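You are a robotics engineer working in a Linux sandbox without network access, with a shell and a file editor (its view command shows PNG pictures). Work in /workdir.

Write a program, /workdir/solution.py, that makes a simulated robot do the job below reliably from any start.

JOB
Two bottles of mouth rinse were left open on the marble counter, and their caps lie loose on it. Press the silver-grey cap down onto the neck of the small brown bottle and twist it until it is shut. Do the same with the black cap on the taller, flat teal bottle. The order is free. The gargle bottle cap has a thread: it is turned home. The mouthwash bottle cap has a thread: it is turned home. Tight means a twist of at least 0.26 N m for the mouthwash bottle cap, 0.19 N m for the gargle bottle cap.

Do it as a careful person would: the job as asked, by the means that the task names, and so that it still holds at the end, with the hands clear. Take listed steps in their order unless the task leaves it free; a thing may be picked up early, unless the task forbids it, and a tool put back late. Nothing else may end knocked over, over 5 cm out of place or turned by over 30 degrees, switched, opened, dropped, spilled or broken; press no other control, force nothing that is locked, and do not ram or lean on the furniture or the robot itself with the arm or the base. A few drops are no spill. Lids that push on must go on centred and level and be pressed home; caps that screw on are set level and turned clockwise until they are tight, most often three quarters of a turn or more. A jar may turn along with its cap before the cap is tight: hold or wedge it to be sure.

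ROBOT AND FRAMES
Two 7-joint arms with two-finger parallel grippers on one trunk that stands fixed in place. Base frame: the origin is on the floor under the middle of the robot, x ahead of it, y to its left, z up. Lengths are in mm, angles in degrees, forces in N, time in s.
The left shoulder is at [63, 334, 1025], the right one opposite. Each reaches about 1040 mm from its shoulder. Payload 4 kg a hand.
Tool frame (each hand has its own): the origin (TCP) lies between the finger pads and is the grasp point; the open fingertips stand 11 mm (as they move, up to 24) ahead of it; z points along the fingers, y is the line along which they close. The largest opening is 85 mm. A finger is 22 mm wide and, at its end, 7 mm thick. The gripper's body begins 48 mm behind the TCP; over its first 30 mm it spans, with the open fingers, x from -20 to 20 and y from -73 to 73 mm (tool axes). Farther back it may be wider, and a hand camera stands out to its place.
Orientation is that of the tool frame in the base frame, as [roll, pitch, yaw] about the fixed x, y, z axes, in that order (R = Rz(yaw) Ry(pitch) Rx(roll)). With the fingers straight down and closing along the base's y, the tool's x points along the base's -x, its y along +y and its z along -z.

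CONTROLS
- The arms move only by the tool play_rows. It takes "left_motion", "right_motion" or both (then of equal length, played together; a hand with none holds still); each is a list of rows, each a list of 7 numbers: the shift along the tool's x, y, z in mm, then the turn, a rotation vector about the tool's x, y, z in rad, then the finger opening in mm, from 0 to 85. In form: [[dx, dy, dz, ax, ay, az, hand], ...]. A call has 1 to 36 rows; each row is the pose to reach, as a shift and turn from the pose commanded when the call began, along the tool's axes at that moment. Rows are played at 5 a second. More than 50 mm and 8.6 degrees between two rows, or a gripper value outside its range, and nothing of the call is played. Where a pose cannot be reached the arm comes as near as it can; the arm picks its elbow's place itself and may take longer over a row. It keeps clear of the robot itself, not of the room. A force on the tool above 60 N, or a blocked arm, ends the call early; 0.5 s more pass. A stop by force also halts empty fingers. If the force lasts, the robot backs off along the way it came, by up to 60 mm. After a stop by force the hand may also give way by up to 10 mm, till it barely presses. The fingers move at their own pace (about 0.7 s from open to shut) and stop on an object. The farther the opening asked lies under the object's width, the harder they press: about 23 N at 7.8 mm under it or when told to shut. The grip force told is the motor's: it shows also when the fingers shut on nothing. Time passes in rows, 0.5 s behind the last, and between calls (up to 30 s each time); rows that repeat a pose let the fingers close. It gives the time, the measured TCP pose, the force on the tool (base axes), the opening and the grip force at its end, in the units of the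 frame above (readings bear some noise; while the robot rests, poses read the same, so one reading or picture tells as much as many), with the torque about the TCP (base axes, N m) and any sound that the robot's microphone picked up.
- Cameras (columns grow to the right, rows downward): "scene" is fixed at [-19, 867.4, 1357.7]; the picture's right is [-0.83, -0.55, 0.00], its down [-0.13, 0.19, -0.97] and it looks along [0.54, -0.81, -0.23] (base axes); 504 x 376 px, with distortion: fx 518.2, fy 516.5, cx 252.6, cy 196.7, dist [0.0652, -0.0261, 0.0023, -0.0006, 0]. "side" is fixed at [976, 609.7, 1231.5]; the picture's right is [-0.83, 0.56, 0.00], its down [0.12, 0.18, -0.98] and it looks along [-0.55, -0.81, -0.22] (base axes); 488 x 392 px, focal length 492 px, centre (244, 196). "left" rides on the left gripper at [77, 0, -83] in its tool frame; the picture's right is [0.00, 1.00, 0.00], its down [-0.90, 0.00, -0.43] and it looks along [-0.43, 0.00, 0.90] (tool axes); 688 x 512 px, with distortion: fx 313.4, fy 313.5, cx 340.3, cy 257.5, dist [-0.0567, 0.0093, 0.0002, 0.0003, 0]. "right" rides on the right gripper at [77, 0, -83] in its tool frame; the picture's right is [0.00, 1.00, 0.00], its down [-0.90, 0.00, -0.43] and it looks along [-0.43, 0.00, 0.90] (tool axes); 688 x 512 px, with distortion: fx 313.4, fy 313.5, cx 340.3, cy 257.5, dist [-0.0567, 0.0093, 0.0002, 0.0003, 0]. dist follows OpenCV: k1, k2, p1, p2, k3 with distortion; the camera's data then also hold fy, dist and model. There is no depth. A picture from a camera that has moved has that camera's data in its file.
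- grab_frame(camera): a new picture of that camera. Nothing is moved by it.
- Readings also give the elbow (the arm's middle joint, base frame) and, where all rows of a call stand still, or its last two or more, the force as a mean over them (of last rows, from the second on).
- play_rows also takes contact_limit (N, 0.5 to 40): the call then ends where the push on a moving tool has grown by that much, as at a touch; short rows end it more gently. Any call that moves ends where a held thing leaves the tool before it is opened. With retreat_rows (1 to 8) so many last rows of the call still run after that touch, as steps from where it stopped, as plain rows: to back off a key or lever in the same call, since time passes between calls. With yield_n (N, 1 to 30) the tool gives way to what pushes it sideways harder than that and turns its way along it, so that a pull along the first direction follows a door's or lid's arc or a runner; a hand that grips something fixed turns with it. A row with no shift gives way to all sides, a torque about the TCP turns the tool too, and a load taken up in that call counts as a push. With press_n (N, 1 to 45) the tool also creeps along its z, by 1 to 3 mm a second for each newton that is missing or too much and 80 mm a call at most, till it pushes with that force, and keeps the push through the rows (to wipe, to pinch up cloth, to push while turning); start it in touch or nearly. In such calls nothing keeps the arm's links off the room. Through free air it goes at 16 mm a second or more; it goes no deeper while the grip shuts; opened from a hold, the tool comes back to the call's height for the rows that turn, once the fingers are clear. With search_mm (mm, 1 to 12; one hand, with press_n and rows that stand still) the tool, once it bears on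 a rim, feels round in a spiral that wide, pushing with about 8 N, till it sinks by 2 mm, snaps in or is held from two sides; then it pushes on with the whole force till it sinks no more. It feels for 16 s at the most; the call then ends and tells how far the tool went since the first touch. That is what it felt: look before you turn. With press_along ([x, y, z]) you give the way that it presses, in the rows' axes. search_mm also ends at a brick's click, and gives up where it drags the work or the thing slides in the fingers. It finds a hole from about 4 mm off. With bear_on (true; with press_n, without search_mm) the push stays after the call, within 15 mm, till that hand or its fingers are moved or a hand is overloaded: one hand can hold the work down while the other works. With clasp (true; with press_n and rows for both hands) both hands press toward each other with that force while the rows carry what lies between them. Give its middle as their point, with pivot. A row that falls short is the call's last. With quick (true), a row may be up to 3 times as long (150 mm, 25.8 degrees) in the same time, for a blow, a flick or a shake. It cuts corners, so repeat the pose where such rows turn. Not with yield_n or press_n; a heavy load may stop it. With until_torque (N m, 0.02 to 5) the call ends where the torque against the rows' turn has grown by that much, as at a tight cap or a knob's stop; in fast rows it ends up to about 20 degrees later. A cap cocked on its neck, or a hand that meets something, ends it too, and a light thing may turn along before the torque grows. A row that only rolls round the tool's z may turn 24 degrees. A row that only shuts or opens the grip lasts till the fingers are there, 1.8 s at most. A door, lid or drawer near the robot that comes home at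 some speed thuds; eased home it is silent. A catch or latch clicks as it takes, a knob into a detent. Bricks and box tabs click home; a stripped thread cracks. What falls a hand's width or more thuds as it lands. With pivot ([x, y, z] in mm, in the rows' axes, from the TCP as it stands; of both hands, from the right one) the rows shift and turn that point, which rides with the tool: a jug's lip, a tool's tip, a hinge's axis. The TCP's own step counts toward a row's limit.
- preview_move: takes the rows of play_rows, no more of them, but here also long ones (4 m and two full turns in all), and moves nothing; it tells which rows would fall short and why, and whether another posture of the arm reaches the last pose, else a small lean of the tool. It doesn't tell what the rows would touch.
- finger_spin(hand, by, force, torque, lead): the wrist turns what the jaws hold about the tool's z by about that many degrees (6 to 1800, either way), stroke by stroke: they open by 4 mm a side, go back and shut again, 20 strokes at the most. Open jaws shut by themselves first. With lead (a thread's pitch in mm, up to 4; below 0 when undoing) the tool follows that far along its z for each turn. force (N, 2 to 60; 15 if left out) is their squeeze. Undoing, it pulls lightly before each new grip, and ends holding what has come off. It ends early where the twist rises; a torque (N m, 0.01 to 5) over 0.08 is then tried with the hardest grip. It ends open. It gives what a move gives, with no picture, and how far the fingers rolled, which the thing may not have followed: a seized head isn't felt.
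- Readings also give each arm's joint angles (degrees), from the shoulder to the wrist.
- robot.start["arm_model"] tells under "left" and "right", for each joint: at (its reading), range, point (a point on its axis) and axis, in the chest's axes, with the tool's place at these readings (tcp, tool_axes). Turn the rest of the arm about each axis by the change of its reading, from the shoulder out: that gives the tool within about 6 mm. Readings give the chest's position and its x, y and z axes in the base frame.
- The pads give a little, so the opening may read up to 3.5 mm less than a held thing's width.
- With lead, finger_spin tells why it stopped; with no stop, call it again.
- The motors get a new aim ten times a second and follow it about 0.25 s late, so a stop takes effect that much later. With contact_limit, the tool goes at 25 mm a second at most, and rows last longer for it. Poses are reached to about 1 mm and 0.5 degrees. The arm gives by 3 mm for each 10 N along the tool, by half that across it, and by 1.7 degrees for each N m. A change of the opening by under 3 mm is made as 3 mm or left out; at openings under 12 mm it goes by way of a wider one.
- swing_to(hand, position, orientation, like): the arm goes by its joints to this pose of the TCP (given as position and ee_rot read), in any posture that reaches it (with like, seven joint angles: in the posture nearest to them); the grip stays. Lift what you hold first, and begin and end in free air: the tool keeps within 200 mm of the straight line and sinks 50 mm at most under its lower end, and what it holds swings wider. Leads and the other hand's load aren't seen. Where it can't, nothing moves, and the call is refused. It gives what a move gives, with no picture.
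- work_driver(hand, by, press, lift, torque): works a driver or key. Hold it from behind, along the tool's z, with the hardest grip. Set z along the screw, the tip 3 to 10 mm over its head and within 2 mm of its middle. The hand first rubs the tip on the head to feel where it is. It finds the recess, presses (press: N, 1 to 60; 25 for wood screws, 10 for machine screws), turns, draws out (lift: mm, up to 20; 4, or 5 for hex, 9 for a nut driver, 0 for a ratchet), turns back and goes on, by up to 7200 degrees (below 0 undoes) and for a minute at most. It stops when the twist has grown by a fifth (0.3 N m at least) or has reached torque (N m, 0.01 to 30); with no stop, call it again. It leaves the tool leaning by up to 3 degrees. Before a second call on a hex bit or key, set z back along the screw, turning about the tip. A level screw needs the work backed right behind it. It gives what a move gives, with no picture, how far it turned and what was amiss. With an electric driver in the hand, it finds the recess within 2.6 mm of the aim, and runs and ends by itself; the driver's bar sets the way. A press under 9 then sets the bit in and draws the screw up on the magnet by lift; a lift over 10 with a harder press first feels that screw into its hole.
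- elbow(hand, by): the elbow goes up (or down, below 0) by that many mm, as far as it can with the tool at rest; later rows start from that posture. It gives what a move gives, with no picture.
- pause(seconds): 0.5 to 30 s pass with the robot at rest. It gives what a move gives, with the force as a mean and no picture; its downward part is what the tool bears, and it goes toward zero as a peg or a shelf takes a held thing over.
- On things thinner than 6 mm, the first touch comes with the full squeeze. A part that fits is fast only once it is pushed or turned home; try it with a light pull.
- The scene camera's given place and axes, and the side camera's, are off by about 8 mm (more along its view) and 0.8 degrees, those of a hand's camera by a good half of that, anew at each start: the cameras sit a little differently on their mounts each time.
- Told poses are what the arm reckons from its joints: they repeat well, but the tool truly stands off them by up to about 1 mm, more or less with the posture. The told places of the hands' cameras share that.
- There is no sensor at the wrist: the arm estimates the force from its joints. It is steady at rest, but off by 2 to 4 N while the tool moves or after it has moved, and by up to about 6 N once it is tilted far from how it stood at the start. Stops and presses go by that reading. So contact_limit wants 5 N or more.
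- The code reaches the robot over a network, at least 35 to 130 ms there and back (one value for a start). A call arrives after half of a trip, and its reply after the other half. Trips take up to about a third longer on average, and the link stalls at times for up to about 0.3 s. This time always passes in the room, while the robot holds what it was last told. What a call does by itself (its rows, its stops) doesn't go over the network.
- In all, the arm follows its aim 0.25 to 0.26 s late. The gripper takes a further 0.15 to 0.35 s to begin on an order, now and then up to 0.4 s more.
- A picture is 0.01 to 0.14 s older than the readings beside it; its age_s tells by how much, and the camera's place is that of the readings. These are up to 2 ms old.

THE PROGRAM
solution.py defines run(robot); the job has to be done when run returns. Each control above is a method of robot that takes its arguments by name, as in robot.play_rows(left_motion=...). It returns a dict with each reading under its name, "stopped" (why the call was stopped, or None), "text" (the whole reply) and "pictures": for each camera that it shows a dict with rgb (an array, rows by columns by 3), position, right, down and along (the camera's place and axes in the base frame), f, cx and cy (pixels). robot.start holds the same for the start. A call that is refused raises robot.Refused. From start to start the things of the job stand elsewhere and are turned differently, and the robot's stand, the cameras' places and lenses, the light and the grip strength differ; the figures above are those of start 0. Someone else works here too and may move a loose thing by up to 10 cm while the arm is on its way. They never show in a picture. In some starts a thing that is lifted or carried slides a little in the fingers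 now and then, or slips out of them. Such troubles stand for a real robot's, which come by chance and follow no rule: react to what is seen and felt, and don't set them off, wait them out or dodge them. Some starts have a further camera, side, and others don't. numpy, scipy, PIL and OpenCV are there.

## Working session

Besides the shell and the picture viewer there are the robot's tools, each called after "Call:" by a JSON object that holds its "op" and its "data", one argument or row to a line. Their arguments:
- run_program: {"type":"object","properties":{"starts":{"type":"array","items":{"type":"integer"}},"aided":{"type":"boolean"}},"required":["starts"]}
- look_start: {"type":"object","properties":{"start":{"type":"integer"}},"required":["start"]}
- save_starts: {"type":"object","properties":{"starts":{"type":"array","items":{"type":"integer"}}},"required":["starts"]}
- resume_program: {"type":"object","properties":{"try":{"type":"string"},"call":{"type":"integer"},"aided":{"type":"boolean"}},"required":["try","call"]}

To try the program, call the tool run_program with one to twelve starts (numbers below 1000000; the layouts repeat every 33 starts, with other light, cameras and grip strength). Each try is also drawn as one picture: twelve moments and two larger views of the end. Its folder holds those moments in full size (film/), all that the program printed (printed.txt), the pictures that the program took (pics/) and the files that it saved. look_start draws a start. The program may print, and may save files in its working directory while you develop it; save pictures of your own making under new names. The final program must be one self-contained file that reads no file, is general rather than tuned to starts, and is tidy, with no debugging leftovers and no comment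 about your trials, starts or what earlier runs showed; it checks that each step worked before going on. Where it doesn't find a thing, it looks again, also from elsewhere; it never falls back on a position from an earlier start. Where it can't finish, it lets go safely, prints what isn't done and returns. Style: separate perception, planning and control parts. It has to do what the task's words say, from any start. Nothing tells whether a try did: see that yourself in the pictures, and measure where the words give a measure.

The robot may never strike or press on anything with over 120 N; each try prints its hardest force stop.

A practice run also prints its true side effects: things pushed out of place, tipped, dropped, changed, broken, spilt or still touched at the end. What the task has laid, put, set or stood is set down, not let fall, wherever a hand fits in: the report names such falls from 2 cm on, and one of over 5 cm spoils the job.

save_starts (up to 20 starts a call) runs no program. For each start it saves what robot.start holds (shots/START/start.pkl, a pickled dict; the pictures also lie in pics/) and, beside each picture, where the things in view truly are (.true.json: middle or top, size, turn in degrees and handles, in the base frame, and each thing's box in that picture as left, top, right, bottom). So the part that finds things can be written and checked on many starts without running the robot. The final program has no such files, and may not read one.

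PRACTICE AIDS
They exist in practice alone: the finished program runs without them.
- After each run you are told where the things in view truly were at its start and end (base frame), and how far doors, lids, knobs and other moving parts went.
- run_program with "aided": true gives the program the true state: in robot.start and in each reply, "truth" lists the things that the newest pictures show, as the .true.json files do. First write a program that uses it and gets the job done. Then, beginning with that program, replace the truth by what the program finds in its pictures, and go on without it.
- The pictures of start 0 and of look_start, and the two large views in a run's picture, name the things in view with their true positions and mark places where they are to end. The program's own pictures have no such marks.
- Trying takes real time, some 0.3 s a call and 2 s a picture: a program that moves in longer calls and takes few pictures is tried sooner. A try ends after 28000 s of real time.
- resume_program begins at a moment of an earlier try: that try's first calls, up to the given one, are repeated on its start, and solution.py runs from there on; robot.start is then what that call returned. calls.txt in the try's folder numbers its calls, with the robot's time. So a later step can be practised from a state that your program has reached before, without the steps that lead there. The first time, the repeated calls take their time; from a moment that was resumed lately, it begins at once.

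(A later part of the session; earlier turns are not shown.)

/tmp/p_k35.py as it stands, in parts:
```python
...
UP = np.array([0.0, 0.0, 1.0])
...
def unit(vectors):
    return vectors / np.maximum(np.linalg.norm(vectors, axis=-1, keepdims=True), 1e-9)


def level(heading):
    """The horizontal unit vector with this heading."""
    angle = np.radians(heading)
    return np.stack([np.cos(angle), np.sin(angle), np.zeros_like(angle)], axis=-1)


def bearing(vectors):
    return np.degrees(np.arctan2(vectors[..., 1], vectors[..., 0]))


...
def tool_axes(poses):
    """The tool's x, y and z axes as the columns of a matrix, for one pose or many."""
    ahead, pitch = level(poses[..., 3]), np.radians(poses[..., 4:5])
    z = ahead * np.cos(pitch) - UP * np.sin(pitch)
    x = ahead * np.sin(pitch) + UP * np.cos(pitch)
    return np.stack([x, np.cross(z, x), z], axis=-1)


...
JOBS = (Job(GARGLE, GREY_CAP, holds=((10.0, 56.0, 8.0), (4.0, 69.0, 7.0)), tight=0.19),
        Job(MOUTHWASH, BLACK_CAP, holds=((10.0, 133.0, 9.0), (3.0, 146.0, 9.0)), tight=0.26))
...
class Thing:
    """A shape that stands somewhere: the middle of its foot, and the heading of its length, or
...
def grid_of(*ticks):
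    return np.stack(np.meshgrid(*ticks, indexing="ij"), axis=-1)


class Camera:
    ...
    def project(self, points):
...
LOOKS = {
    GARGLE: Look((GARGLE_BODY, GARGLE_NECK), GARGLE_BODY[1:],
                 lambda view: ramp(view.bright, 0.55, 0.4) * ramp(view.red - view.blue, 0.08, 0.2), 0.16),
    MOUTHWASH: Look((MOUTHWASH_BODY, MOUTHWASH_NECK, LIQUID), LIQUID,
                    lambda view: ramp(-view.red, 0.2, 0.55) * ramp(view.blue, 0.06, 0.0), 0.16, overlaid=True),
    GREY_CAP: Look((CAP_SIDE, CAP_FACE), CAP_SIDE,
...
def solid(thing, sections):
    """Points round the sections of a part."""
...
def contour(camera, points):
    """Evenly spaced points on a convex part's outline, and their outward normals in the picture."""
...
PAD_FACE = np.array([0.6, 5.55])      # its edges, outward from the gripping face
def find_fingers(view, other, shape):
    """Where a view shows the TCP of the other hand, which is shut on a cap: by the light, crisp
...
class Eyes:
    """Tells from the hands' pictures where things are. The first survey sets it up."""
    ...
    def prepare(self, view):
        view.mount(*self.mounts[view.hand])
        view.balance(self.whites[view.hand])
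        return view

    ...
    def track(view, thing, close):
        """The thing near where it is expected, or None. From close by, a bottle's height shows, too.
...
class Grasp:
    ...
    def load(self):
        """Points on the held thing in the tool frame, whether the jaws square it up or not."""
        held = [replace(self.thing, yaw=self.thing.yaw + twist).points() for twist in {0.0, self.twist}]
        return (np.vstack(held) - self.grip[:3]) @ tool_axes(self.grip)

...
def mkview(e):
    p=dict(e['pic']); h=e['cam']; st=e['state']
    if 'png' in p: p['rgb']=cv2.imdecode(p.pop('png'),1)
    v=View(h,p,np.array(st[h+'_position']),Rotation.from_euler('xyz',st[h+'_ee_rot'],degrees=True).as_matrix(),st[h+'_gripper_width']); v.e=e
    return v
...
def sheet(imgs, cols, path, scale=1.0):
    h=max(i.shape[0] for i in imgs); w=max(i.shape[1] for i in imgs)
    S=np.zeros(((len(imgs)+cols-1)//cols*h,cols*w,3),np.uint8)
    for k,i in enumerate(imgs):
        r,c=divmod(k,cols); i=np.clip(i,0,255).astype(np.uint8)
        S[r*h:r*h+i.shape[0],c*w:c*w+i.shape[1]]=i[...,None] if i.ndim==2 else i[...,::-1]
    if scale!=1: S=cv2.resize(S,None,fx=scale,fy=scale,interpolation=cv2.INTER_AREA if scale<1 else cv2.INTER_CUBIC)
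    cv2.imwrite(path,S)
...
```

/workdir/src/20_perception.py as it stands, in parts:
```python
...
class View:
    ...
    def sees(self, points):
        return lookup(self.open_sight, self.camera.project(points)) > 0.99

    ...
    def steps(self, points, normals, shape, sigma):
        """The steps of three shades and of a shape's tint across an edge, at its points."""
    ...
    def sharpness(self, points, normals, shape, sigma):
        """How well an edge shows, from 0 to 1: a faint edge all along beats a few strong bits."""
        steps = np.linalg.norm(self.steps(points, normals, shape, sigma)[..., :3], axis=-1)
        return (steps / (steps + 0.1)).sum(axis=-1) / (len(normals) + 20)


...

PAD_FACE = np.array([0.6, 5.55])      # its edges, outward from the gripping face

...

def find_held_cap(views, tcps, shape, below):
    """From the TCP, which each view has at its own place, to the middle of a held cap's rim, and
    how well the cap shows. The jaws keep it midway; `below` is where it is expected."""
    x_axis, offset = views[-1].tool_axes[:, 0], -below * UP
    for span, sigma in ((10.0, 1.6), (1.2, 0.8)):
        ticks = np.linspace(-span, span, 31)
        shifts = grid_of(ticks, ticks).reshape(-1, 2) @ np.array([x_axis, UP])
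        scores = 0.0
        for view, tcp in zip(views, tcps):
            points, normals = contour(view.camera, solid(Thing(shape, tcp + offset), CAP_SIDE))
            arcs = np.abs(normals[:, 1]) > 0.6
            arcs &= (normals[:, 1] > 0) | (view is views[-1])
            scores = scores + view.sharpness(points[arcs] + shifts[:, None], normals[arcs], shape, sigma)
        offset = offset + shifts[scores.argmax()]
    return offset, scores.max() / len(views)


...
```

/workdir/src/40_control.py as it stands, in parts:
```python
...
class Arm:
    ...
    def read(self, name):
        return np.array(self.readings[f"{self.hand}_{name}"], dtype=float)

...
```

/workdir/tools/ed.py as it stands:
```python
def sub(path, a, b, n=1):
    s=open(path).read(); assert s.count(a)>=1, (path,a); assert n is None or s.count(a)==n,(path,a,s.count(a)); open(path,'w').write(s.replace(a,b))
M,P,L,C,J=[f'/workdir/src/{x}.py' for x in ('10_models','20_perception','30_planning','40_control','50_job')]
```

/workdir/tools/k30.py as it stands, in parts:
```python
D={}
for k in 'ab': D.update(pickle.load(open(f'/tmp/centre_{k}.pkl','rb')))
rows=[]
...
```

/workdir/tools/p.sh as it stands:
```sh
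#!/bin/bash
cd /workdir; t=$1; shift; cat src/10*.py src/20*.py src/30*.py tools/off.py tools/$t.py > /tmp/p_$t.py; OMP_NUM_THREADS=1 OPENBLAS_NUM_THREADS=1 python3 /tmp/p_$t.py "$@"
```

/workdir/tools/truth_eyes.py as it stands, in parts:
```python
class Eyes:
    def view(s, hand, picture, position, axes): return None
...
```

```bash
cd /workdir && sed -i "s/for k in 'ab'/for k in 'abc'/" tools/k30.py && time tools/p.sh k30; cat tools/off.py; cat tools/dev.py
```

```text
025_start42 80 0 from z 7.0 pitch 10 fit [ 1.61 -0.64  0.73] told [ 1.99 -0.09  0.73]
025_start44 81 0 from z 7.0 pitch 10 fit [ 1.63 -0.42 -0.2 ] told [ 1.42  0.39 -0.2 ]
025_start44 206 1 from z 13.0 pitch 10 fit [1.62 0.21 0.06] told [1.58 1.23 0.06]
025_start44 211 1 from z 12.0 pitch 10 fit [ 1.62  0.32 -0.08] told [ 1.6   1.28 -0.08]
024_start45 82 0 from z 17.0 pitch 10 fit [ 1.8   0.86 -0.65] told [ 1.21  1.13 -0.65]
030_start66 81 0 from z 4.0 pitch 10 fit [ 1.41 -1.18 -0.19] told [ 0.89 -0.48 -0.19]
030_start66 86 0 from z 4.0 pitch 10 fit [ 1.82 -1.24  0.82] told [ 1.29 -0.48  0.82]
030_start66 330 1 from z 7.0 pitch 9 fit [-0.24  2.91 -0.61] told [-0.8   3.88 -0.61]
030_start66 335 1 from z 7.0 pitch 9 fit [-0.17  3.13  0.12] told [-0.81  3.99  0.12]
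030_start80 80 0 from z 7.0 pitch 10 fit [1.82 0.08 0.23] told [1.61 0.64 0.23]
030_start82 253 1 from z 22.0 pitch 10 fit [ 0.89 -1.92  1.09] told [ 0.89 -1.92  1.09]
030_start82 322 1 from z 22.0 pitch 10 fit [ 1.4  -1.25  0.51] told [ 1.4  -1.25  0.51]
030_start82 327 1 from z 21.0 pitch 10 fit [ 0.86 -1.91  0.49] told [ 0.86 -1.91  0.49]
030_start82 391 1 from z 21.0 pitch 10 fit [ 1.03 -2.07  0.67] told [ 1.03 -2.07  0.67]
030_start82 396 1 from z 21.0 pitch 10 fit [ 1.06 -1.41  0.65] told [ 1.06 -1.41  0.65]
033_start101 315 0 from z 4.0 pitch 4 fit [ 1.84  0.06 -0.1 ] told [ 2.11  0.6  -0.1 ]
033_start102 758 0 from z 4.0 pitch 10 fit [1.45 0.52 0.13] told [1.55 0.93 0.13]
034_start104 326 1 from z 6.0 pitch 10 fit [-1.48 -0.23  0.43] told [-1.96 -1.75  0.43]
034_start104 331 1 from z 4.0 pitch 10 fit [-2.04  0.23  0.37] told [-2.64 -1.34  0.37]
034_start118 101 0 from z 4.0 pitch 4 fit [ 2.02 -0.18  0.49] told [ 2.01 -0.78  0.49]
034_start135 111 0 from z 4.0 pitch 10 fit [ 0.08  4.61 -0.39] told [-1.05  3.57 -0.39]
034_start135 116 0 from z 4.0 pitch 10 fit [-0.05  5.23 -1.5 ] told [-1.17  4.24 -1.5 ]
034_start135 180 0 from z 4.0 pitch 10 fit [0.33 5.17 0.07] told [-0.58  4.02  0.07]
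034_start135 185 0 from z 4.0 pitch 10 fit [ 0.1   5.56 -0.07] told [-0.71  4.34 -0.07]
034_start135 249 0 from z 4.0 pitch 10 fit [-0.69  5.19  0.04] told [-1.29  4.11  0.04]
034_start135 254 0 from z 4.0 pitch 10 fit [-0.43  4.79 -1.23] told [-1.34  3.65 -1.23]
034_start135 458 0 from z 4.0 pitch 10 fit [-3.1   5.74 -3.58] told [-2.88  4.72 -3.58]
034_start135 463 0 from z 4.0 pitch 10 fit [-3.22  5.96 -3.02] told [-2.99  5.23 -3.02]
034_start135 527 0 from z 4.0 pitch 10 fit [-1.91  6.05 -2.34] told [-1.83  5.15 -2.34]
034_start135 532 0 from z 4.0 pitch 10 fit [-2.84  5.28 -3.47] told [-2.92  4.36 -3.47]
0 77 fit mean [0.5  0.59 0.06] sd [0.99 1.89 0.88] max 6.7732236609323895 | told mean [0.48 0.38 0.06] sd [1.14 1.7  0.88] max 6.026973889292113
1 71 fit mean [ 0.08 -0.09  0.27] sd [0.71 0.8  0.38] max 3.131541862148659 | told mean [ 0.06 -0.04  0.27] sd [0.78 1.18 0.38] max 4.071714333735448
# offline helpers, appended after the sources
import pickle,sys,time,glob,os
np.set_printoptions(precision=2,suppress=True,linewidth=200)
def shots(run):
    out=[]; f=open(f'/workdir/runs/{run}/shots.pkls','rb')
    while True:
        try: out.append(pickle.load(f))
        except Exception: return out
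def mkview(e):
    p=dict(e['pic']); h=e['cam']; st=e['state']
    if 'png' in p: p['rgb']=cv2.imdecode(p.pop('png'),1)
    v=View(h,p,np.array(st[h+'_position']),Rotation.from_euler('xyz',st[h+'_ee_rot'],degrees=True).as_matrix(),st[h+'_gripper_width']); v.e=e
    return v
def TR(es):
    T={}
    for e in (es if isinstance(es,list) else [es]):
        for t in e['truth'] or []: T[t['name']]=t
    return T
def tthing(T,shape):
    t=T[shape.name]; return Thing(shape,np.array([*t['centre'][:2],t['foot_top_z'][0]]),t['yaw'])
def surveys(S):
    out=[];cur=[]
    for e in S:
        if e['tag'].endswith('survey') or e['tag']=='s': cur.append(e)
        if len(cur)==6: out.append(cur); cur=[]
    return out
def load_run(run):
    return pickle.load(open(f'/workdir/runs/{run}/shots.pkl','rb')) if run.startswith('010') else shots(run)
RUNS=['010_start2','010_start5','010_start16','010_start18','011_start1']+[f'012_start{s}' for s in (0,3,4,6,7,8,9)]
def sheet(imgs, cols, path, scale=1.0):
    h=max(i.shape[0] for i in imgs); w=max(i.shape[1] for i in imgs)
    S=np.zeros(((len(imgs)+cols-1)//cols*h,cols*w,3),np.uint8)
    for k,i in enumerate(imgs):
        r,c=divmod(k,cols); i=np.clip(i,0,255).astype(np.uint8)
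        S[r*h:r*h+i.shape[0],c*w:c*w+i.shape[1]]=i[...,None] if i.ndim==2 else i[...,::-1]
    if scale!=1: S=cv2.resize(S,None,fx=scale,fy=scale,interpolation=cv2.INTER_AREA if scale<1 else cv2.INTER_CUBIC)
    cv2.imwrite(path,S)
FULL=['011_start1']+[f'012_start{s}' for s in (3,4,6,7,8,9)]
def aims(S):
    """(index, shape, stage) of the aim pictures"""
    out=[]; i=0
    while i<len(S):
        if S[i]['tag'].endswith('aim'):
            j=i
            while j+1<len(S) and S[j+1]['tag']==S[i]['tag'] and S[j+1]['cam']==S[i]['cam']: j+=1
            T=TR(S[max(0,j-12):j+1]); p=np.array(S[j]['state'][S[j]['cam']+'_position'])
            sh=min([s for s in LOOKS if s.name in T],key=lambda s:tthing(T,s).distance(p))
            if j-i==3 or 'take' not in S[i]['tag']: out+=[(k,sh,k-i if 'take' in S[i]['tag'] else 4) for k in range(i,j+1)]
            i=j
        i+=1
    return out
def ready(e,cal):
    v=mkview(e); v.mount(*cal[0][v.hand]); v.balance(cal[3][v.hand]); return v
def draw(v,th,col,parts=None,im=None):
    im=v.rgb.copy() if im is None else im
    for p in v.camera.project(outline(v,th,parts or LOOKS[th.shape].parts)[0]): cv2.circle(im,tuple(np.round(p).astype(int)),1,col,-1)
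    return im
def centres(S):
    out=[]
    for i,e in enumerate(S):
        if e['tag'].endswith('centre_cap'):
            T=TR(e); p=np.array(e['state'][e['cam']+'_position'])
            job=min([j for j in JOBS if j.bottle.name in T],key=lambda j:tthing(T,j.bottle).distance(p)); out.append((i,job))
    return out

# ---------------- development wrapper (never part of the final program) ----------------
import pickle, traceback
np.set_printoptions(precision=1, suppress=True, linewidth=200)
class _Spy:
    def __init__(s, robot):
        s._r = robot; s.start = robot.start; s.Refused = robot.Refused; s.truth = {}; s.n = 0; s.st = dict(robot.start)
        s.log = open('log.txt', 'w'); s.shots = open('shots.pkls', 'wb'); s._note(robot.start)
    def _note(s, r):
        for t in r.get('truth') or []: s.truth[t['name']] = t
    def __getattr__(s, name):
        def f(**kw):
            import inspect
            s.n += 1
            if s.n > 1500: raise SystemExit('too many calls')
            where = '/'.join(fr.function for fr in inspect.stack(0)[1:12][::-1] if fr.function not in ('call', 'play', 'steer', 'work', 'run', 'step', 'picture', 'look', '<module>', 'move', 'f', 'advance', 'main', 'follow') and fr.function[0] != '_')
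            try: r = getattr(s._r, name)(**kw)
            except Exception as e:
                print(s.n, where, name, 'EXC', e, file=s.log, flush=True); raise
            s._note(r); s.st.update(r)
            if name == 'grab_frame':
                h = kw['camera']; p = dict(r['pictures'][h]); p['png'] = cv2.imencode('.png', p.pop('rgb'))[1]
                pickle.dump(dict(n=s.n, cam=h, tag=where, pic=p, truth=r.get('truth'), state={k: v for k, v in s.st.items() if k not in ('pictures', 'truth', 'text', 'arm_model')}), s.shots); s.shots.flush()
                tt = [f"{t['name'][:1]}{'C' if 'cap' in t['name'] else ''}{t['centre']}y{t.get('yaw')}t{t.get('tilt')}".replace('.0', '').replace(' ', '') for t in r.get('truth') or [] if t['name'].startswith(('gargle b', 'mouthwash'))]
                print(s.n, where, 'PIC', h, *tt, file=s.log, flush=True)
            elif name != 'pause':
                h = kw.get('hand') or ('left' if 'left_motion' in kw else 'right'); st = s.st
                ex = [l for l in r['text'].split('\n') if not l.startswith(('left_', 'right_', 'chest', 'time')) and 'joints allow' not in l]
                o = {k: v for k, v in kw.items() if k in ('press_n', 'contact_limit', 'until_torque')}
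                print(s.n, f"{st['time']:.0f}s", where, h[0], o or '', 'p', np.array(st[h + '_position']), 'F', np.array(st[h + '_force']), 'Mz', st[h + '_moment'][2], st[OTHER[h] + '_moment'][2], 'oy', round(float(bearing(Rotation.from_euler('xyz', st[OTHER[h] + '_ee_rot'], degrees=True).as_matrix()[:, 1])), 1), 'w', st[h + '_gripper_width'], 'j', np.round(st[h + '_joint angles']).astype(int), ex or '', file=s.log, flush=True)
            return r
        return f
_run = run
def run(robot):
    global SPY
    SPY = _Spy(robot)
    import builtins
    _p = builtins.print
    def pr(*a, **k):
        _p(*a, **k)
        if 'file' not in k: _p('>>>', *a, file=SPY.log, flush=True)
    globals()['print'] = pr
    def wrapf(name):
        g = getattr(Eyes, name)
        def w(*a, **k):
            r = g(*a, **k)
            if name == 'track':
                th = a[1]; t = SPY.truth.get(th.shape.name)
                d = lambda x: (x.foot - [*t['centre'][:2], t['foot_top_z'][0]]) if t else ''
                print('    track', th.shape.name, 'None' if r is None else f"moved {r.foot - th.foot} {r.yaw - th.yaw:.1f} err {d(r)} e {edge_scores(a[0], r, np.zeros((1, 3)), 0.2)[0]:.2f} c {colour_support([a[0]], r):.2f}", file=SPY.log)
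            elif name == 'survey':
                print('    world', round(r.top, 1), r.edge, *[f"{t.shape.name[:1]}{'C' if t.shape in CAPS else '+' * bool(t.capped)}{'L' * t.lying}{t.foot[:2]}{t.yaw:.0f}" for t in r.things.values()], file=SPY.log)
            else: print('   ', name, r, file=SPY.log)
            return r
        setattr(Eyes, name, w if name == 'survey' else staticmethod(w))
    for n in ('track', 'held_cap', 'survey'): wrapf(n)
    _run(SPY)
real	0m26.593s
user	0m25.851s
sys	0m0.695s
```

```bash
cd /workdir && cat tools/tw.py tools/t1.py tools/t2.py; tail -30 runs/034_start146/log.txt
```

```text
# worlds for offline planner tests, with clutter maps that the program made (appended after the sources)
import pickle
MAPS=pickle.load(open('/workdir/tools/maps.pkl','rb'))
def truth_clutter(edge,dy,top=850.):
    e,t,d,corner,H=min(MAPS.values(),key=lambda m:abs(m[0]-edge)+0.5*abs(m[2]-dy))
    return Clutter(corner+(edge-e,dy-d,top-t),H)
import json,time,sys
np.set_printoptions(precision=0,suppress=True,linewidth=170)
LAY=json.load(open('/workdir/tools/layouts.json'))
def truth_world(s):
    l=LAY[str(s)]; e,dy=l['edge'],l['dy']
    T=[Thing(GARGLE,np.array([*l['g'],850.])),Thing(MOUTHWASH,np.array([*l['m'],850.]),l['yaw']),Thing(GREY_CAP,np.array([e+90,170+dy,850.])),Thing(BLACK_CAP,np.array([e+80,-170+dy,850.]))]
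    return World(850.,e,truth_clutter(e,dy),{t.shape:t for t in T})
def desc(m,w): return f"{m.grasp.thing.shape.name[:4]}{'C' if m.grasp.thing.shape in CAPS else ''} {m.grasp.hand[0]} h={m.grasp.grip[3]:.0f} p={m.grasp.grip[4]:.0f} tw={m.grasp.twist:.0f} c={m.grasp.cost:.0f} ->{m.end[:2]-(w.edge,0)},{m.end[3]:.0f} n={len(m.path)} up={m.path[0][2]-m.grasp.grip[2]:.0f}"
def simulate(w,tag):
    for job in JOBS:
        t=time.time(); out=[]; home=w.things[job.bottle]; moved=False
        try:
            for k in range(4):
                m,fin=plan_job(w,job); out.append(desc(m,w))
                if fin: break
                moved|=m.grasp.thing.shape==job.bottle
                w=w.with_thing(m.grasp.thing_at(m.end))
            else: out.append('LOOP')
            w=w.without(job.cap)
            if moved:
                m=plan_return(w,home); out.append('RET '+desc(m,w)); w=w.with_thing(m.grasp.thing_at(m.end))
        except Trouble as e: out.append('FAIL '+str(e))
        print(tag,w.edge,f"{time.time()-t:.0f}s",' | '.join(out),flush=True)
if __name__=='__main__' and len(sys.argv)>1:
    for s in eval(sys.argv[1]): simulate(truth_world(s),s)
def displaced(s,seed):
    rng=np.random.default_rng(seed); w=truth_world(s)
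    sh=[GARGLE,GARGLE,GARGLE,MOUTHWASH,MOUTHWASH,GREY_CAP,BLACK_CAP][seed%7]
    while True:
        t=w.things[sh]; t=replace(t,foot=t.foot+rng.uniform(45,100)*level(rng.uniform(0,360)),yaw=t.yaw+sh.is_flat*rng.uniform(-20,20))
        p=t.points()
        if p[:,0].min()>w.edge+5 and w.clutter.distance(p).min()>0 and all(o.distance(p).min()>5 for o in w.without(sh).things.values()):
            return w.with_thing(t), f"{seed} L{s} {sh.name[:4]}{'C'*(sh in CAPS)}{t.foot[:2]-(w.edge,0)}"
def whole(w,tag):
    t=time.time(); out=[]; homes={}; shut=set(); fails={j:0 for j in JOBS}
    for r in range(16):
        away=lambda j: j.bottle in homes and (np.linalg.norm(w.things[j.bottle].foot-homes[j.bottle].foot)>35 or abs(wrap(w.things[j.bottle].yaw-homes[j.bottle].yaw))>26)
        left=[j for j in JOBS if (j not in shut or away(j)) and fails[j]<2]
        if not left: break
        job=min(left,key=lambda j:fails[j])
        try:
            if job in shut: m,fin=plan_return(w,homes[job.bottle]),False; out.append('R')
            else: m,fin=plan_job(w,job)
            sh=m.grasp.thing.shape
            if sh not in CAPS: homes.setdefault(sh,m.grasp.thing)
            out.append(f"{sh.name[0]}{'C'*(sh in CAPS)}{m.grasp.hand[0]}{'!'*fin}")
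            if fin: shut.add(job); w=w.without(job.cap).with_thing(replace(m.grasp.thing_at(m.grasp.grip),capped=True))
            else: w=w.with_thing(m.grasp.thing_at(m.end))
        except Trouble as e: fails[job]+=1; out.append('F'+job.bottle.name[0])
    print(tag,w.edge,f"{time.time()-t:.0f}s",' '.join(out),'' if len(shut)==2 else 'FAIL','AWAY' if any(away(j) for j in JOBS) else '',flush=True)
if len(sys.argv)>1:
  for seed in eval(sys.argv[1]): whole(*displaced(seed%20,seed))
340 639s survey l  p [ 659.9  289.6 1150. ] F [-0.1 -1.2  0. ] Mz 0.11 0.02 oy -110.0 w 84.8 j [-45  46 -76  61  17  72  47] 
342 survey PIC left g[772,-3,904]y-74t0 m[786,-118,945]y67t0 gC[772,-3,968]y-79t0
343 644s survey/swing l  p [ 439.3  469.7 1200.5] F [ 0.  -0.4  2. ] Mz 0.08 -0.01 oy -110.0 w 84.8 j [-21 -15   0 104  -1  51   1] 
344 647s survey r  p [ 539.3 -149.2 1135.4] F [-0.1  0.6 -4.1] Mz -0.07 0.05 oy -70.2 w 85.1 j [-18  -1 -46 111  34  25 -44] 
346 survey PIC right g[772,-3,904]y-74t0 m[786,-118,945]y67t0 mC[700,-170,860]y180t0 gC[772,-3,968]y-79t0
347 650s survey r  p [ 640.6 -109.8 1150. ] F [ 0.2 -1.3 -0.9] Mz 0.03 0.04 oy -70.1 w 85.1 j [  6  31 -41  57  36  78 -40] 
349 survey PIC right g[772,-3,904]y-74t0 m[786,-118,945]y67t0 gC[772,-3,968]y-79t0 mC[700,-170,860]y180t0
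350 655s survey r  p [ 659.7 -289.9 1149.7] F [ 0.1 -0.1 -3.1] Mz 0.08 0.0 oy -70.2 w 85.1 j [-45  46 -76  61  17  72  46] 
352 survey PIC right g[772,-3,904]y-74t0 m[786,-118,945]y67t0 mC[700,-170,860]y180t0 gC[772,-3,968]y-79t0
353 660s survey/swing r  p [ 439.2 -469.9 1199.9] F [ 2.6 -0.5 -1.8] Mz -0.01 0.06 oy -70.2 w 85.1 j [-20 -15   0 104   0  51   0] 
    world 849.5 620.0 g+[772.8  -2.9]0 m[ 785.9 -117.8]66 mC[ 700.5 -169.8]0
>>> there is no room to take the mouthwash bottle and its cap; letting go and looking again
354 674s let_go/withdraw/set_fingers l  p [ 440.1  469.9 1200.2] F [ 0.2 -0.2  0.1] Mz 0.07 -0.01 oy -110.2 w 84.8 j [-21 -15   0 104  -1  51   1] 
355 675s let_go/withdraw/set_fingers r  p [ 439.6 -469.8 1199.8] F [ 2.4 -0.6 -1.7] Mz 0.01 0.06 oy -70.2 w 85.1 j [-20 -15   0 104   0  51   0] 
356 678s survey l  p [ 521.3   59.7 1151.2] F [-0.1 -1.  -0.2] Mz 0.22 0.06 oy -110.2 w 84.8 j [ 12  22 -57  85  60  79 -88] 
358 survey PIC left g[772,-3,904]y-74t0 m[786,-118,945]y67t0 gC[772,-3,968]y-79t0 mC[700,-170,860]y180t0
359 682s survey l  p [ 590.5  199.8 1169.1] F [-0.7 -1.4  0.1] Mz 0.14 0.18 oy -110.2 w 84.8 j [-37  35 -89  75  44  75 -19] 
361 survey PIC left g[772,-3,904]y-74t0 m[786,-118,945]y67t0 gC[772,-3,968]y-79t0
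362 684s survey l  p [ 690.2  229.2 1144.5] F [-0.2 -1.6  0.1] Mz 0.22 -0.04 oy -110.2 w 84.8 j [-35  47 -88  66  50  70  -1] 
364 survey PIC left g[772,-3,904]y-74t0 m[786,-118,945]y67t0 gC[772,-3,968]y-79t0
365 690s survey/swing l  p [ 439.9  470.  1199.7] F [ 0.  -1.5 -0.1] Mz 0.23 0.07 oy -110.2 w 84.8 j [-20 -15   1 104   0  51   0] 
366 694s survey r  p [ 519.   -59.1 1149.9] F [ 0.9  0.4 -2.6] Mz 0.05 0.2 oy -70.0 w 85.1 j [ 11  22 -57  85  60  78 -88] 
368 survey PIC right g[772,-3,904]y-74t0 m[786,-118,945]y67t0 gC[772,-3,968]y-79t0 mC[700,-170,860]y180t0
369 697s survey r  p [ 590.5 -198.9 1170.1] F [-1.2 -0.4 -2. ] Mz -0.07 0.09 oy -70.0 w 85.1 j [-36  32 -85  74  41  74 -16] 
371 survey PIC right g[772,-3,904]y-74t0 m[786,-118,945]y67t0 mC[700,-170,860]y180t0 gC[772,-3,968]y-79t0
372 700s survey r  p [ 689.9 -231.  1144.5] F [ 1.4  2.4 -3.3] Mz -0.11 0.0 oy -70.0 w 85.1 j [-35  45 -85  67  46  68   1] 
374 survey PIC right g[772,-3,904]y-74t0 m[786,-118,945]y67t0 mC[700,-170,860]y180t0 gC[772,-3,968]y-79t0
375 706s survey/swing r  p [ 439.5 -470.1 1200.4] F [ 1.1 -0.2 -1.7] Mz -0.11 -0.06 oy -70.0 w 85.1 j [-21 -15   0 104   0  51   1] 
    world 849.5 620.0 g+[772.6  -3.2]0 m[ 785.8 -117.6]66 mC[ 700.2 -169.5]0
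>>> not done: the mouthwash bottle cap isn't tight on its bottle
```

```bash
cd /workdir && cat > tools/k36.py <<'EOF'
D={}
for k in 'abc': D.update(pickle.load(open(f'/tmp/centre_{k}.pkl','rb')))
ims=[]
for run,n in eval(sys.argv[1]):
    cal,items=D[run]
    E=Eyes(); E.mounts,E.whites,E.plane,E.edge=cal
    e,e2,j,seen,tb,T=next(i for i in items if i[0]['n']==n)
    job=JOBS[j]; a,b=E.prepare(mkview(e)),E.prepare(mkview(e2))
    tcp=find_fingers(a,b,job.cap)
    K=3; c=a.camera.project(b.tool_position+22*b.tool_axes[:,2]); x0,y0=int(c[0])-110,max(int(c[1])-70,0)
    im=cv2.resize(np.clip((a.rgb[y0:y0+150,x0:x0+220]/255.)**0.7*255,0,255).astype(np.uint8),None,fx=K,fy=K,interpolation=cv2.INTER_CUBIC)
    facing = np.sign((a.camera.position - b.tool_position) @ b.tool_axes[:, 0])
    sides = (b.opening / 2 + PAD_FACE[:, None]) * (1, -1)
    lines = grid_of([11 * facing], sides.ravel(), np.arange(4.0, 21.0,4))[0].reshape(-1, 3)
    for base,col in ((b.tool_position,(255,0,0)),(tcp,(0,255,0))):
        for p in a.camera.project(lines@b.tool_axes.T+base): cv2.circle(im,tuple(np.round((p-(x0,y0)+0.5)*K-0.5).astype(int)),1,col,-1)
    print(run,n,tcp-b.tool_position,b.opening)
    ims.append(im)
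sheet(ims,2,'/tmp/a.png',1.0)
EOF
tools/p.sh k36 "[('034_start135',116),('034_start135',463),('030_start66',335),('030_start82',327),('034_start104',331),('033_start101',315)]"
```

```text
034_start135 116 [0.93 1.17 0.  ] 33.7
034_start135 463 [-0.64  0.41  0.  ] 34.0
030_start66 335 [ 0.76 -0.76  0.  ] 33.5
030_start82 327 [0. 0. 0.] 33.1
034_start104 331 [0.58 1.57 0.  ] 34.0
033_start101 315 [-0.17 -0.58  0.  ] 33.6
```

View /tmp/a.png

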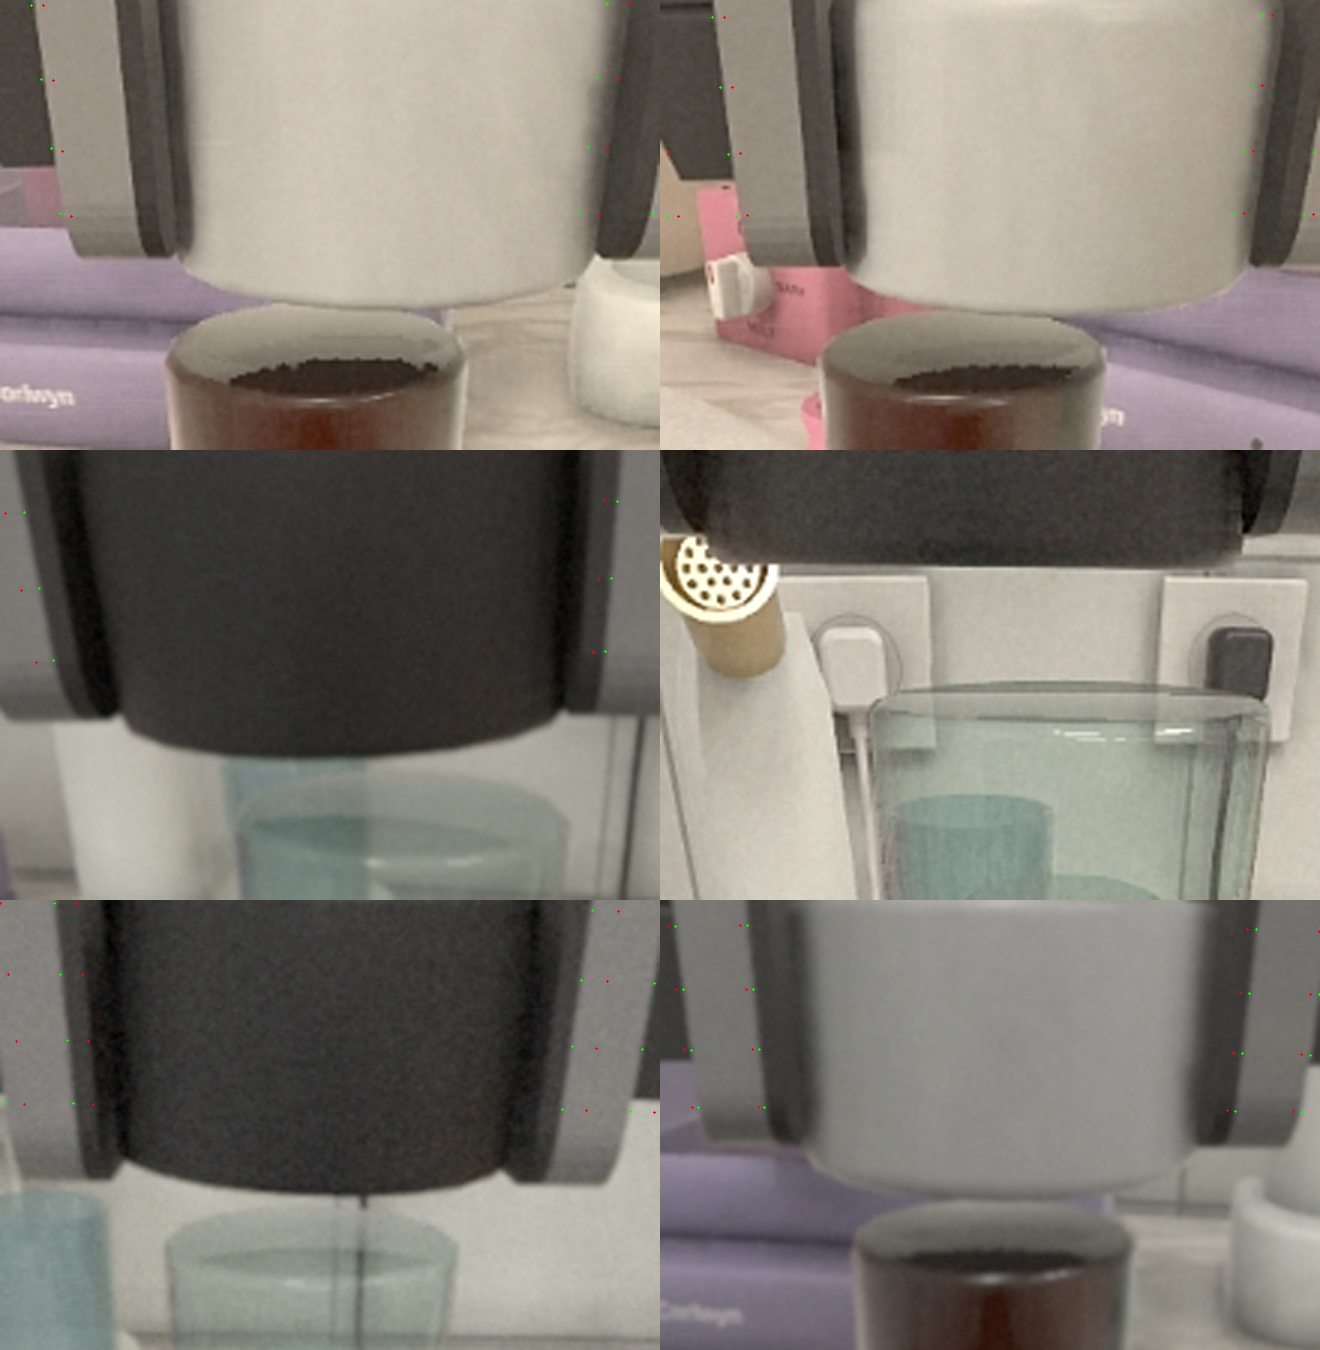

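```bash
cd /workdir && cp -r src /tmp/src_0945 && sed -n 113,122p src/20_perception.py && python3 - <<'EOF'
exec(open('/workdir/tools/ed.py').read())
s=open(P).read()
a=s.index('PAD_FACE = '); b=s.index('def find_held_cap')
new='''PAD_FACE = (0.6, 5.55)      # its edges, outward from the gripping face


def find_fingers(view, other, shape):
    """Where a view shows the TCP of the other hand, which is shut on a cap: by the crisp side
    faces of its pads, which are lighter than the rubber. This leaves the errors of both arms' told
    poses out, as far as the pads are in sight: the less of them shows, the more the told pose counts."""
    axes = other.tool_axes
    facing = np.sign((view.camera.position - other.tool_position) @ axes[:, 0])

    def edges(outward):
        lines = grid_of([11.0 * facing], [-1.0, 1.0], np.arange(4.0, 21.0)).reshape(-1, 3)
        points = (lines * (1, other.opening / 2 + outward, 1)) @ axes.T + other.tool_position
        normals = unit(view.camera.project(points + lines[:, 1:2] * axes[:, 1]) - view.camera.project(points))
        return points[view.sees(points)], normals[view.sees(points)]

    (inner, inner_normals), (outer, outer_normals) = map(edges, PAD_FACE)
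    best = np.zeros(2)
    for spans, sigma in (((3.5, 9.0), 1.6), ((0.7, 0.7), 0.8)):
        offsets = best + grid_of(np.linspace(-1, 1, 25), np.linspace(-1, 1, 61)).reshape(-1, 2) * spans
        shifts = (offsets @ axes[:, :2].T)[:, None]
        rises = view.steps(inner + shifts, inner_normals, shape, sigma)[..., 0]
        scores = (rises / (np.abs(rises) + 0.1)).sum(axis=1) / (len(inner) + 20)
        scores += view.sharpness(outer + shifts, outer_normals, shape, sigma)
        best = offsets[(scores - offsets ** 2 @ (0.015, 0.002)).argmax()]
    return other.tool_position + axes[:, :2] @ best


'''
open(P,'w').write(s[:a]+new+s[b:])
EOF
time tools/p.sh k30; grep -n "PIC" runs/030_start66/log.txt | awk '$1 ~ /:(3[0-3][0-9]|2[89][0-9])$/' | head -20
```

```text
        pixels = self.camera.project(points) / stride
        across, down = (lookup(slope, pixels) for slope in self._slopes[sigma])
        return across * normals[:, :1] + down * normals[:, 1:]

    def sharpness(self, points, normals, shape, sigma):
        """How well an edge shows, from 0 to 1: a faint edge all along beats a few strong bits."""
        steps = np.linalg.norm(self.steps(points, normals, shape, sigma)[..., :3], axis=-1)
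        return (steps / (steps + 0.1)).sum(axis=-1) / (len(normals) + 20)


025_start40 349 0 from z 4.0 pitch 10 fit [ 1.39 -0.64  0.75] told [ 1.51 -0.48  0.75]
025_start42 80 0 from z 7.0 pitch 10 fit [ 1.58 -0.65  0.73] told [ 1.99 -0.09  0.73]
025_start44 81 0 from z 7.0 pitch 10 fit [ 1.6  -0.42 -0.21] told [ 1.42  0.39 -0.2 ]
025_start44 206 1 from z 13.0 pitch 10 fit [1.64 0.19 0.05] told [1.58 1.23 0.06]
025_start44 211 1 from z 12.0 pitch 10 fit [ 1.66  0.28 -0.09] told [ 1.6   1.28 -0.08]
024_start45 82 0 from z 17.0 pitch 10 fit [ 1.88  0.85 -0.65] told [ 1.29  1.13 -0.65]
030_start66 81 0 from z 4.0 pitch 10 fit [ 1.41 -1.17 -0.18] told [ 0.89 -0.48 -0.19]
030_start66 86 0 from z 4.0 pitch 10 fit [ 1.82 -1.26  0.81] told [ 1.29 -0.48  0.82]
030_start66 330 1 from z 7.0 pitch 9 fit [-0.28  2.88 -0.61] told [-0.8   3.88 -0.61]
030_start66 335 1 from z 7.0 pitch 9 fit [-0.17  3.11  0.12] told [-0.81  3.99  0.12]
030_start80 80 0 from z 7.0 pitch 10 fit [1.76 0.07 0.22] told [1.53 0.64 0.23]
030_start82 253 1 from z 22.0 pitch 10 fit [ 0.89 -1.92  1.09] told [ 0.89 -1.92  1.09]
030_start82 322 1 from z 22.0 pitch 10 fit [ 1.4  -1.25  0.51] told [ 1.4  -1.25  0.51]
030_start82 327 1 from z 21.0 pitch 10 fit [ 0.86 -1.91  0.49] told [ 0.86 -1.91  0.49]
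030_start82 391 1 from z 21.0 pitch 10 fit [ 1.03 -2.07  0.67] told [ 1.03 -2.07  0.67]
030_start82 396 1 from z 21.0 pitch 10 fit [ 1.06 -1.41  0.65] told [ 1.06 -1.41  0.65]
033_start101 315 0 from z 4.0 pitch 4 fit [ 1.88  0.03 -0.1 ] told [ 2.11  0.6  -0.1 ]
033_start102 758 0 from z 4.0 pitch 10 fit [1.5  0.51 0.13] told [1.55 0.93 0.13]
034_start104 331 1 from z 4.0 pitch 10 fit [-1.99  0.25  0.37] told [-2.64 -1.34  0.37]
034_start118 101 0 from z 4.0 pitch 4 fit [ 2.02 -0.16  0.49] told [ 2.01 -0.78  0.49]
034_start135 116 0 from z 4.0 pitch 10 fit [1.64 0.22 0.31] told [0.22 4.23 0.31]
034_start135 458 0 from z 4.0 pitch 10 fit [-1.79  0.71 -2.54] told [-2.03  4.72 -2.51]
034_start135 463 0 from z 4.0 pitch 10 fit [-2.11  0.96 -2.15] told [-2.4   5.23 -2.17]
034_start135 527 0 from z 4.0 pitch 10 fit [-1.79  1.04 -2.85] told [-2.25  5.15 -2.84]
034_start135 532 0 from z 4.0 pitch 10 fit [-1.67  0.3  -2.65] told [-2.25  4.36 -2.64]
0 77 fit mean [ 0.65 -0.05  0.18] sd [0.82 0.47 0.75] max 2.3209933239341534 | told mean [0.58 0.38 0.19] sd [1.   1.7  0.75] max 5.7584855865061275
1 71 fit mean [ 0.07 -0.09  0.27] sd [0.7  0.8  0.38] max 3.117814469005046 | told mean [ 0.06 -0.04  0.27] sd [0.78 1.18 0.38] max 4.071714333735448
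257:280 hold_at_station/take/approach PIC left g[782,68,904]y105t0 m[773,-59,945]y-143t0 mC[661,-30,860]y-180t0 gC[782,68,968]y-56t0
260:283 hold_at_station/take/aim PIC left g[782,68,904]y105t0 m[773,-59,945]y-143t0 mC[661,-30,860]y-180t0 gC[782,68,968]y-56t0
263:286 hold_at_station/take/aim PIC left g[782,68,904]y105t0 m[773,-59,945]y-143t0 mC[661,-30,860]y-180t0 gC[782,68,968]y-56t0
266:289 hold_at_station/take/aim PIC left g[782,68,904]y105t0 m[773,-59,945]y-143t0 gC[782,68,968]y-56t0 mC[661,-30,860]y-180t0
274:297 hold_at_station/aim PIC left g[782,68,904]y105t0 m[678,-213,946]y-164t4 mC[661,-30,860]y-180t0 gC[782,68,968]y-56t0
278:301 hold_at_station/aim PIC left g[782,68,904]y105t0 m[678,-211,946]y-167t3 mC[661,-30,860]y-180t0 gC[782,68,968]y-56t0
285:308 hold_at_station/aim PIC left g[782,68,904]y105t0 m[665,-218,945]y-174t1 mC[661,-30,860]y-180t0 gC[782,68,968]y-56t0
289:312 hold_at_station/aim PIC left g[782,68,904]y105t0 m[665,-220,946]y-174t2 mC[661,-30,860]y-180t0 gC[782,68,968]y-56t0
295:318 fetch/take/aim PIC right g[782,68,904]y105t0 m[666,-220,946]y-174t2 mC[661,-30,860]y-180t0 gC[782,68,968]y-56t0
298:321 fetch/take/aim PIC right g[782,68,904]y105t0 m[666,-220,946]y-174t2 mC[661,-30,860]y-180t0 gC[782,68,968]y-56t0
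301:324 fetch/take/aim PIC right g[782,68,904]y105t0 m[666,-220,946]y-174t2 mC[661,-30,860]y-180t0 gC[782,68,968]y-56t0
307:330 set_on/centre PIC left g[782,68,904]y105t0 m[666,-220,946]y-174t2 mC[668,-220,1073]y-178t0 gC[782,68,968]y-56t0
308:332 set_on/centre PIC right g[782,68,904]y105t0 m[666,-220,946]y-174t2 mC[668,-220,1074]y-178t0 gC[782,68,968]y-56t0
311:335 set_on/centre PIC left g[782,68,904]y105t0 m[666,-220,946]y-174t2 mC[667,-219,1073]y-178t1 gC[782,68,968]y-56t0
312:337 set_on/centre PIC right g[782,68,904]y105t0 m[666,-220,946]y-174t2 mC[667,-219,1073]y-178t1 gC[782,68,968]y-56t0
real	0m36.329s
user	0m29.776s
sys	0m1.020s
```

```bash
cd /workdir && cat > tools/k37.py <<'EOF'
D={}
for k in 'abc': D.update(pickle.load(open(f'/tmp/centre_{k}.pkl','rb')))
def find_neck(view,bottle,pd):
    points, normals = contour(view.camera, solid(bottle, LOOKS[bottle.shape].parts[1]))
    sides = np.abs(normals[:, 0]) > 0.8
    points, normals = points[sides], normals[sides]
    ahead=bearing(bottle.foot-view.camera.position); ax=np.array([level(ahead),level(ahead+90)])
    best=np.zeros(2)
    for spans,sigma in (((4.,6.),1.6),((.7,.7),.8)):
        offsets=best+grid_of(np.linspace(-1,1,25),np.linspace(-1,1,41)).reshape(-1,2)*spans
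        sc=view.sharpness(points+(offsets@ax)[:,None],normals,bottle.shape,sigma)
        best=offsets[(sc-offsets**2@(pd,0.004)).argmax()]
    return best,ax,sc.max(),len(points)
rows=[]
for run,(cal,items) in D.items():
    E=Eyes(); E.mounts,E.whites,E.plane,E.edge=cal
    for e,e2,j,seen,tb,T in items:
        job=JOBS[j]; a=E.prepare(mkview(e))
        b=Thing(job.bottle,seen,bearing(a.tool_axes[:,2]))
        o,ax,sc,n=find_neck(a,b,0.003)
        tilt=T[job.bottle.name].get('tilt')
        rows.append((j,*o,sc))
        if abs(o[1])>0.8 or abs(o[0])>2.0 or tilt: print(run,e['n'],j,o,round(sc,2),n,'tilt',tilt,'seen-tb',ax@(seen-tb))
R=np.array(rows)
for j in (0,1):
    r=R[R[:,0]==j]; print(j,len(r),r[:,1:].mean(0),r[:,1:].std(0),r[:,3].min())
EOF
tools/p.sh k37
```

```text
025_start35 82 0 [2.37 0.  ] 0.43 42 tilt 0 seen-tb [-0.7  -0.88]
030_start66 330 1 [-0.02 -0.07] 0.45 53 tilt 2 seen-tb [ 0.52 -3.25]
030_start66 335 1 [ 0.04 -0.03] 0.44 53 tilt 2 seen-tb [ 0.52 -3.25]
030_start69 207 1 [2.23 0.53] 0.49 53 tilt 0 seen-tb [-0.34  0.38]
030_start71 83 0 [2.26 0.2 ] 0.45 42 tilt 0 seen-tb [0.21 0.1 ]
030_start76 93 0 [2.04 0.  ] 0.46 46 tilt 0 seen-tb [-0.5   0.02]
030_start76 242 1 [3.52 0.6 ] 0.47 54 tilt 0 seen-tb [-0.47  1.19]
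033_start113 323 0 [0.67 0.87] 0.43 48 tilt 0 seen-tb [0.48 0.41]
034_start109 168 1 [2.61 0.37] 0.46 55 tilt 0 seen-tb [0. 0.]
034_start114 149 0 [ 2.37 -0.03] 0.45 46 tilt 0 seen-tb [-0.31  0.32]
034_start114 154 0 [2.37 0.  ] 0.45 46 tilt 0 seen-tb [-0.31  0.32]
034_start117 405 1 [2.06 0.53] 0.43 55 tilt 0 seen-tb [-0.56  0.05]
034_start135 532 0 [-2.03  0.04] 0.43 43 tilt 0 seen-tb [ 1.71 -4.8 ]
034_start99 578 1 [-2.37 -1.59] 0.44 54 tilt 0 seen-tb [-0.27  0.37]
0 77 [0.12 0.07 0.46] [1.08 0.25 0.02] 0.4042118931508695
1 71 [-0.01 -0.07  0.47] [0.78 0.27 0.03] 0.40600385191689586
```

```bash
cd /workdir && cat > tools/k38.py <<'EOF'
D={}
for k in 'c': D.update(pickle.load(open(f'/tmp/centre_{k}.pkl','rb')))
rows=[]
for run,(cal,items) in D.items():
    E=Eyes(); E.mounts,E.whites,E.plane,E.edge=cal
    for e,e2,j,seen,tb,T in items[::2]:
        job=JOBS[j]; a=E.prepare(mkview(e))
        h=bearing(a.tool_axes[:,2]); ax=np.array([level(h),level(h+90),UP])
        b=Thing(job.bottle,seen+2.5*level(h+90),T[job.bottle.name]['yaw'])
        s=E.track(a,b,True)
        if s is None: print(run,e['n'],j,'None'); continue
        o=ax@(s.foot-seen); rows.append((j,*o))
        if np.linalg.norm(o)>1.0: print(run,e['n'],j,o)
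R=np.array(rows)
for j in (0,1):
    r=R[R[:,0]==j]; print(j,len(r),r[:,1:].mean(0),r[:,1:].std(0))
EOF
time tools/p.sh k38
```

```text
030_start71 83 0 [ 2.4   0.3  -0.25]
030_start85 80 0 [-0.37  0.27 -1.46]
030_start85 263 1 [ 0.83 -0.09 -0.65]
033_start102 536 0 [ 2.04  0.19 -0.65]
034_start116 691 0 [ 0.02  0.16 -2.2 ]
034_start118 96 0 [ 4.26  0.28 -0.6 ]
034_start135 458 0 [-3.01 -0.2  -3.2 ]
034_start135 527 0 [-3.09 -0.22 -2.93]
0 30 [ 0.07  0.06 -0.39] [1.26 0.15 0.88]
1 18 [ 0.06 -0.07 -0.06] [0.29 0.13 0.17]
real	0m57.618s
user	0m50.299s
sys	0m4.924s
```

```bash
cd /workdir && grep -n -B2 "isn't where" runs/034_start116/log.txt runs/034_start109/log.txt | cut -c1-230; cat tools/k21.py
```

```text
runs/034_start116/log.txt-36-42 shift/take/aim PIC right g[860,149,904]y104t0 m[769,-140,945]y142t0 gC[710,120,860]y180t0 mC[700,-220,860]y180t0
runs/034_start116/log.txt-37-    track gargle bottle None
runs/034_start116/log.txt:38:>>> the gargle bottle isn't where it was; letting go and looking again
--
runs/034_start116/log.txt-81-91 shift/take/aim PIC left g[860,149,904]y104t0 m[769,-140,945]y142t0 gC[710,120,860]y180t0
runs/034_start116/log.txt-82-    track gargle bottle None
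runs/034_start116/log.txt:83:>>> the gargle bottle isn't where it was; letting go and looking again
--
runs/034_start116/log.txt-311-350 shift/take/approach PIC left g[860,149,904]y104t0 m[770,-142,945]y142t0 gC[710,120,860]y180t0 mC[770,-142,1050]y-50t0
runs/034_start116/log.txt-312-    track gargle bottle None
runs/034_start116/log.txt:313:>>> the gargle bottle isn't where it was; letting go and looking again
--
runs/034_start109/log.txt-42-48 hold_at_station/take/aim PIC right g[749,162,904]y171t0 m[716,-35,945]y-62t0 gC[660,170,860]y180t0 mC[650,-170,860]y180t0
runs/034_start109/log.txt-43-    track gargle bottle None
runs/034_start109/log.txt:44:>>> the gargle bottle isn't where it was; letting go and looking again
--
runs/034_start109/log.txt-75-85 shift/take/aim PIC left g[749,162,904]y171t0 m[716,-35,945]y-62t0 gC[660,170,860]y180t0 mC[650,-170,860]y180t0
runs/034_start109/log.txt-76-    track gargle bottle None
runs/034_start109/log.txt:77:>>> the gargle bottle isn't where it was; letting go and looking again
for run in sys.argv[1:]:
    S=shots(run); SV=surveys(S); E=Eyes(); w=None
    for k,sv in enumerate(SV):
        if run=='021_start13' and k in (4,5,6,7): continue
        T=TR(sv); t=time.time(); w=E.survey([mkview(e) for e in sv],w); out=[]
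        for job in JOBS:
            on=T[job.cap.name]['centre'][2]>900 if job.cap.name in T else None
            b=w.things.get(job.bottle); c=w.things.get(job.cap); tb=tthing(T,job.bottle)
            out.append(f"{job.bottle.name[0]} "+('MISSING' if not b else f"{np.linalg.norm((b.foot-tb.foot)[:2]):.1f} {wrap(b.yaw-tb.yaw,180)*job.bottle.is_flat:.0f} {'ok' if b.capped==on else 'WRONG'}")+(f" c {np.linalg.norm((c.foot-tthing(T,job.cap).foot)[:2]):.1f}"+" LYING"*c.lying if c else ' -' if on else ' NOCAP'))
        print(run,k,f'{time.time()-t:.0f}s',*out,sep=' | ',flush=True)
```

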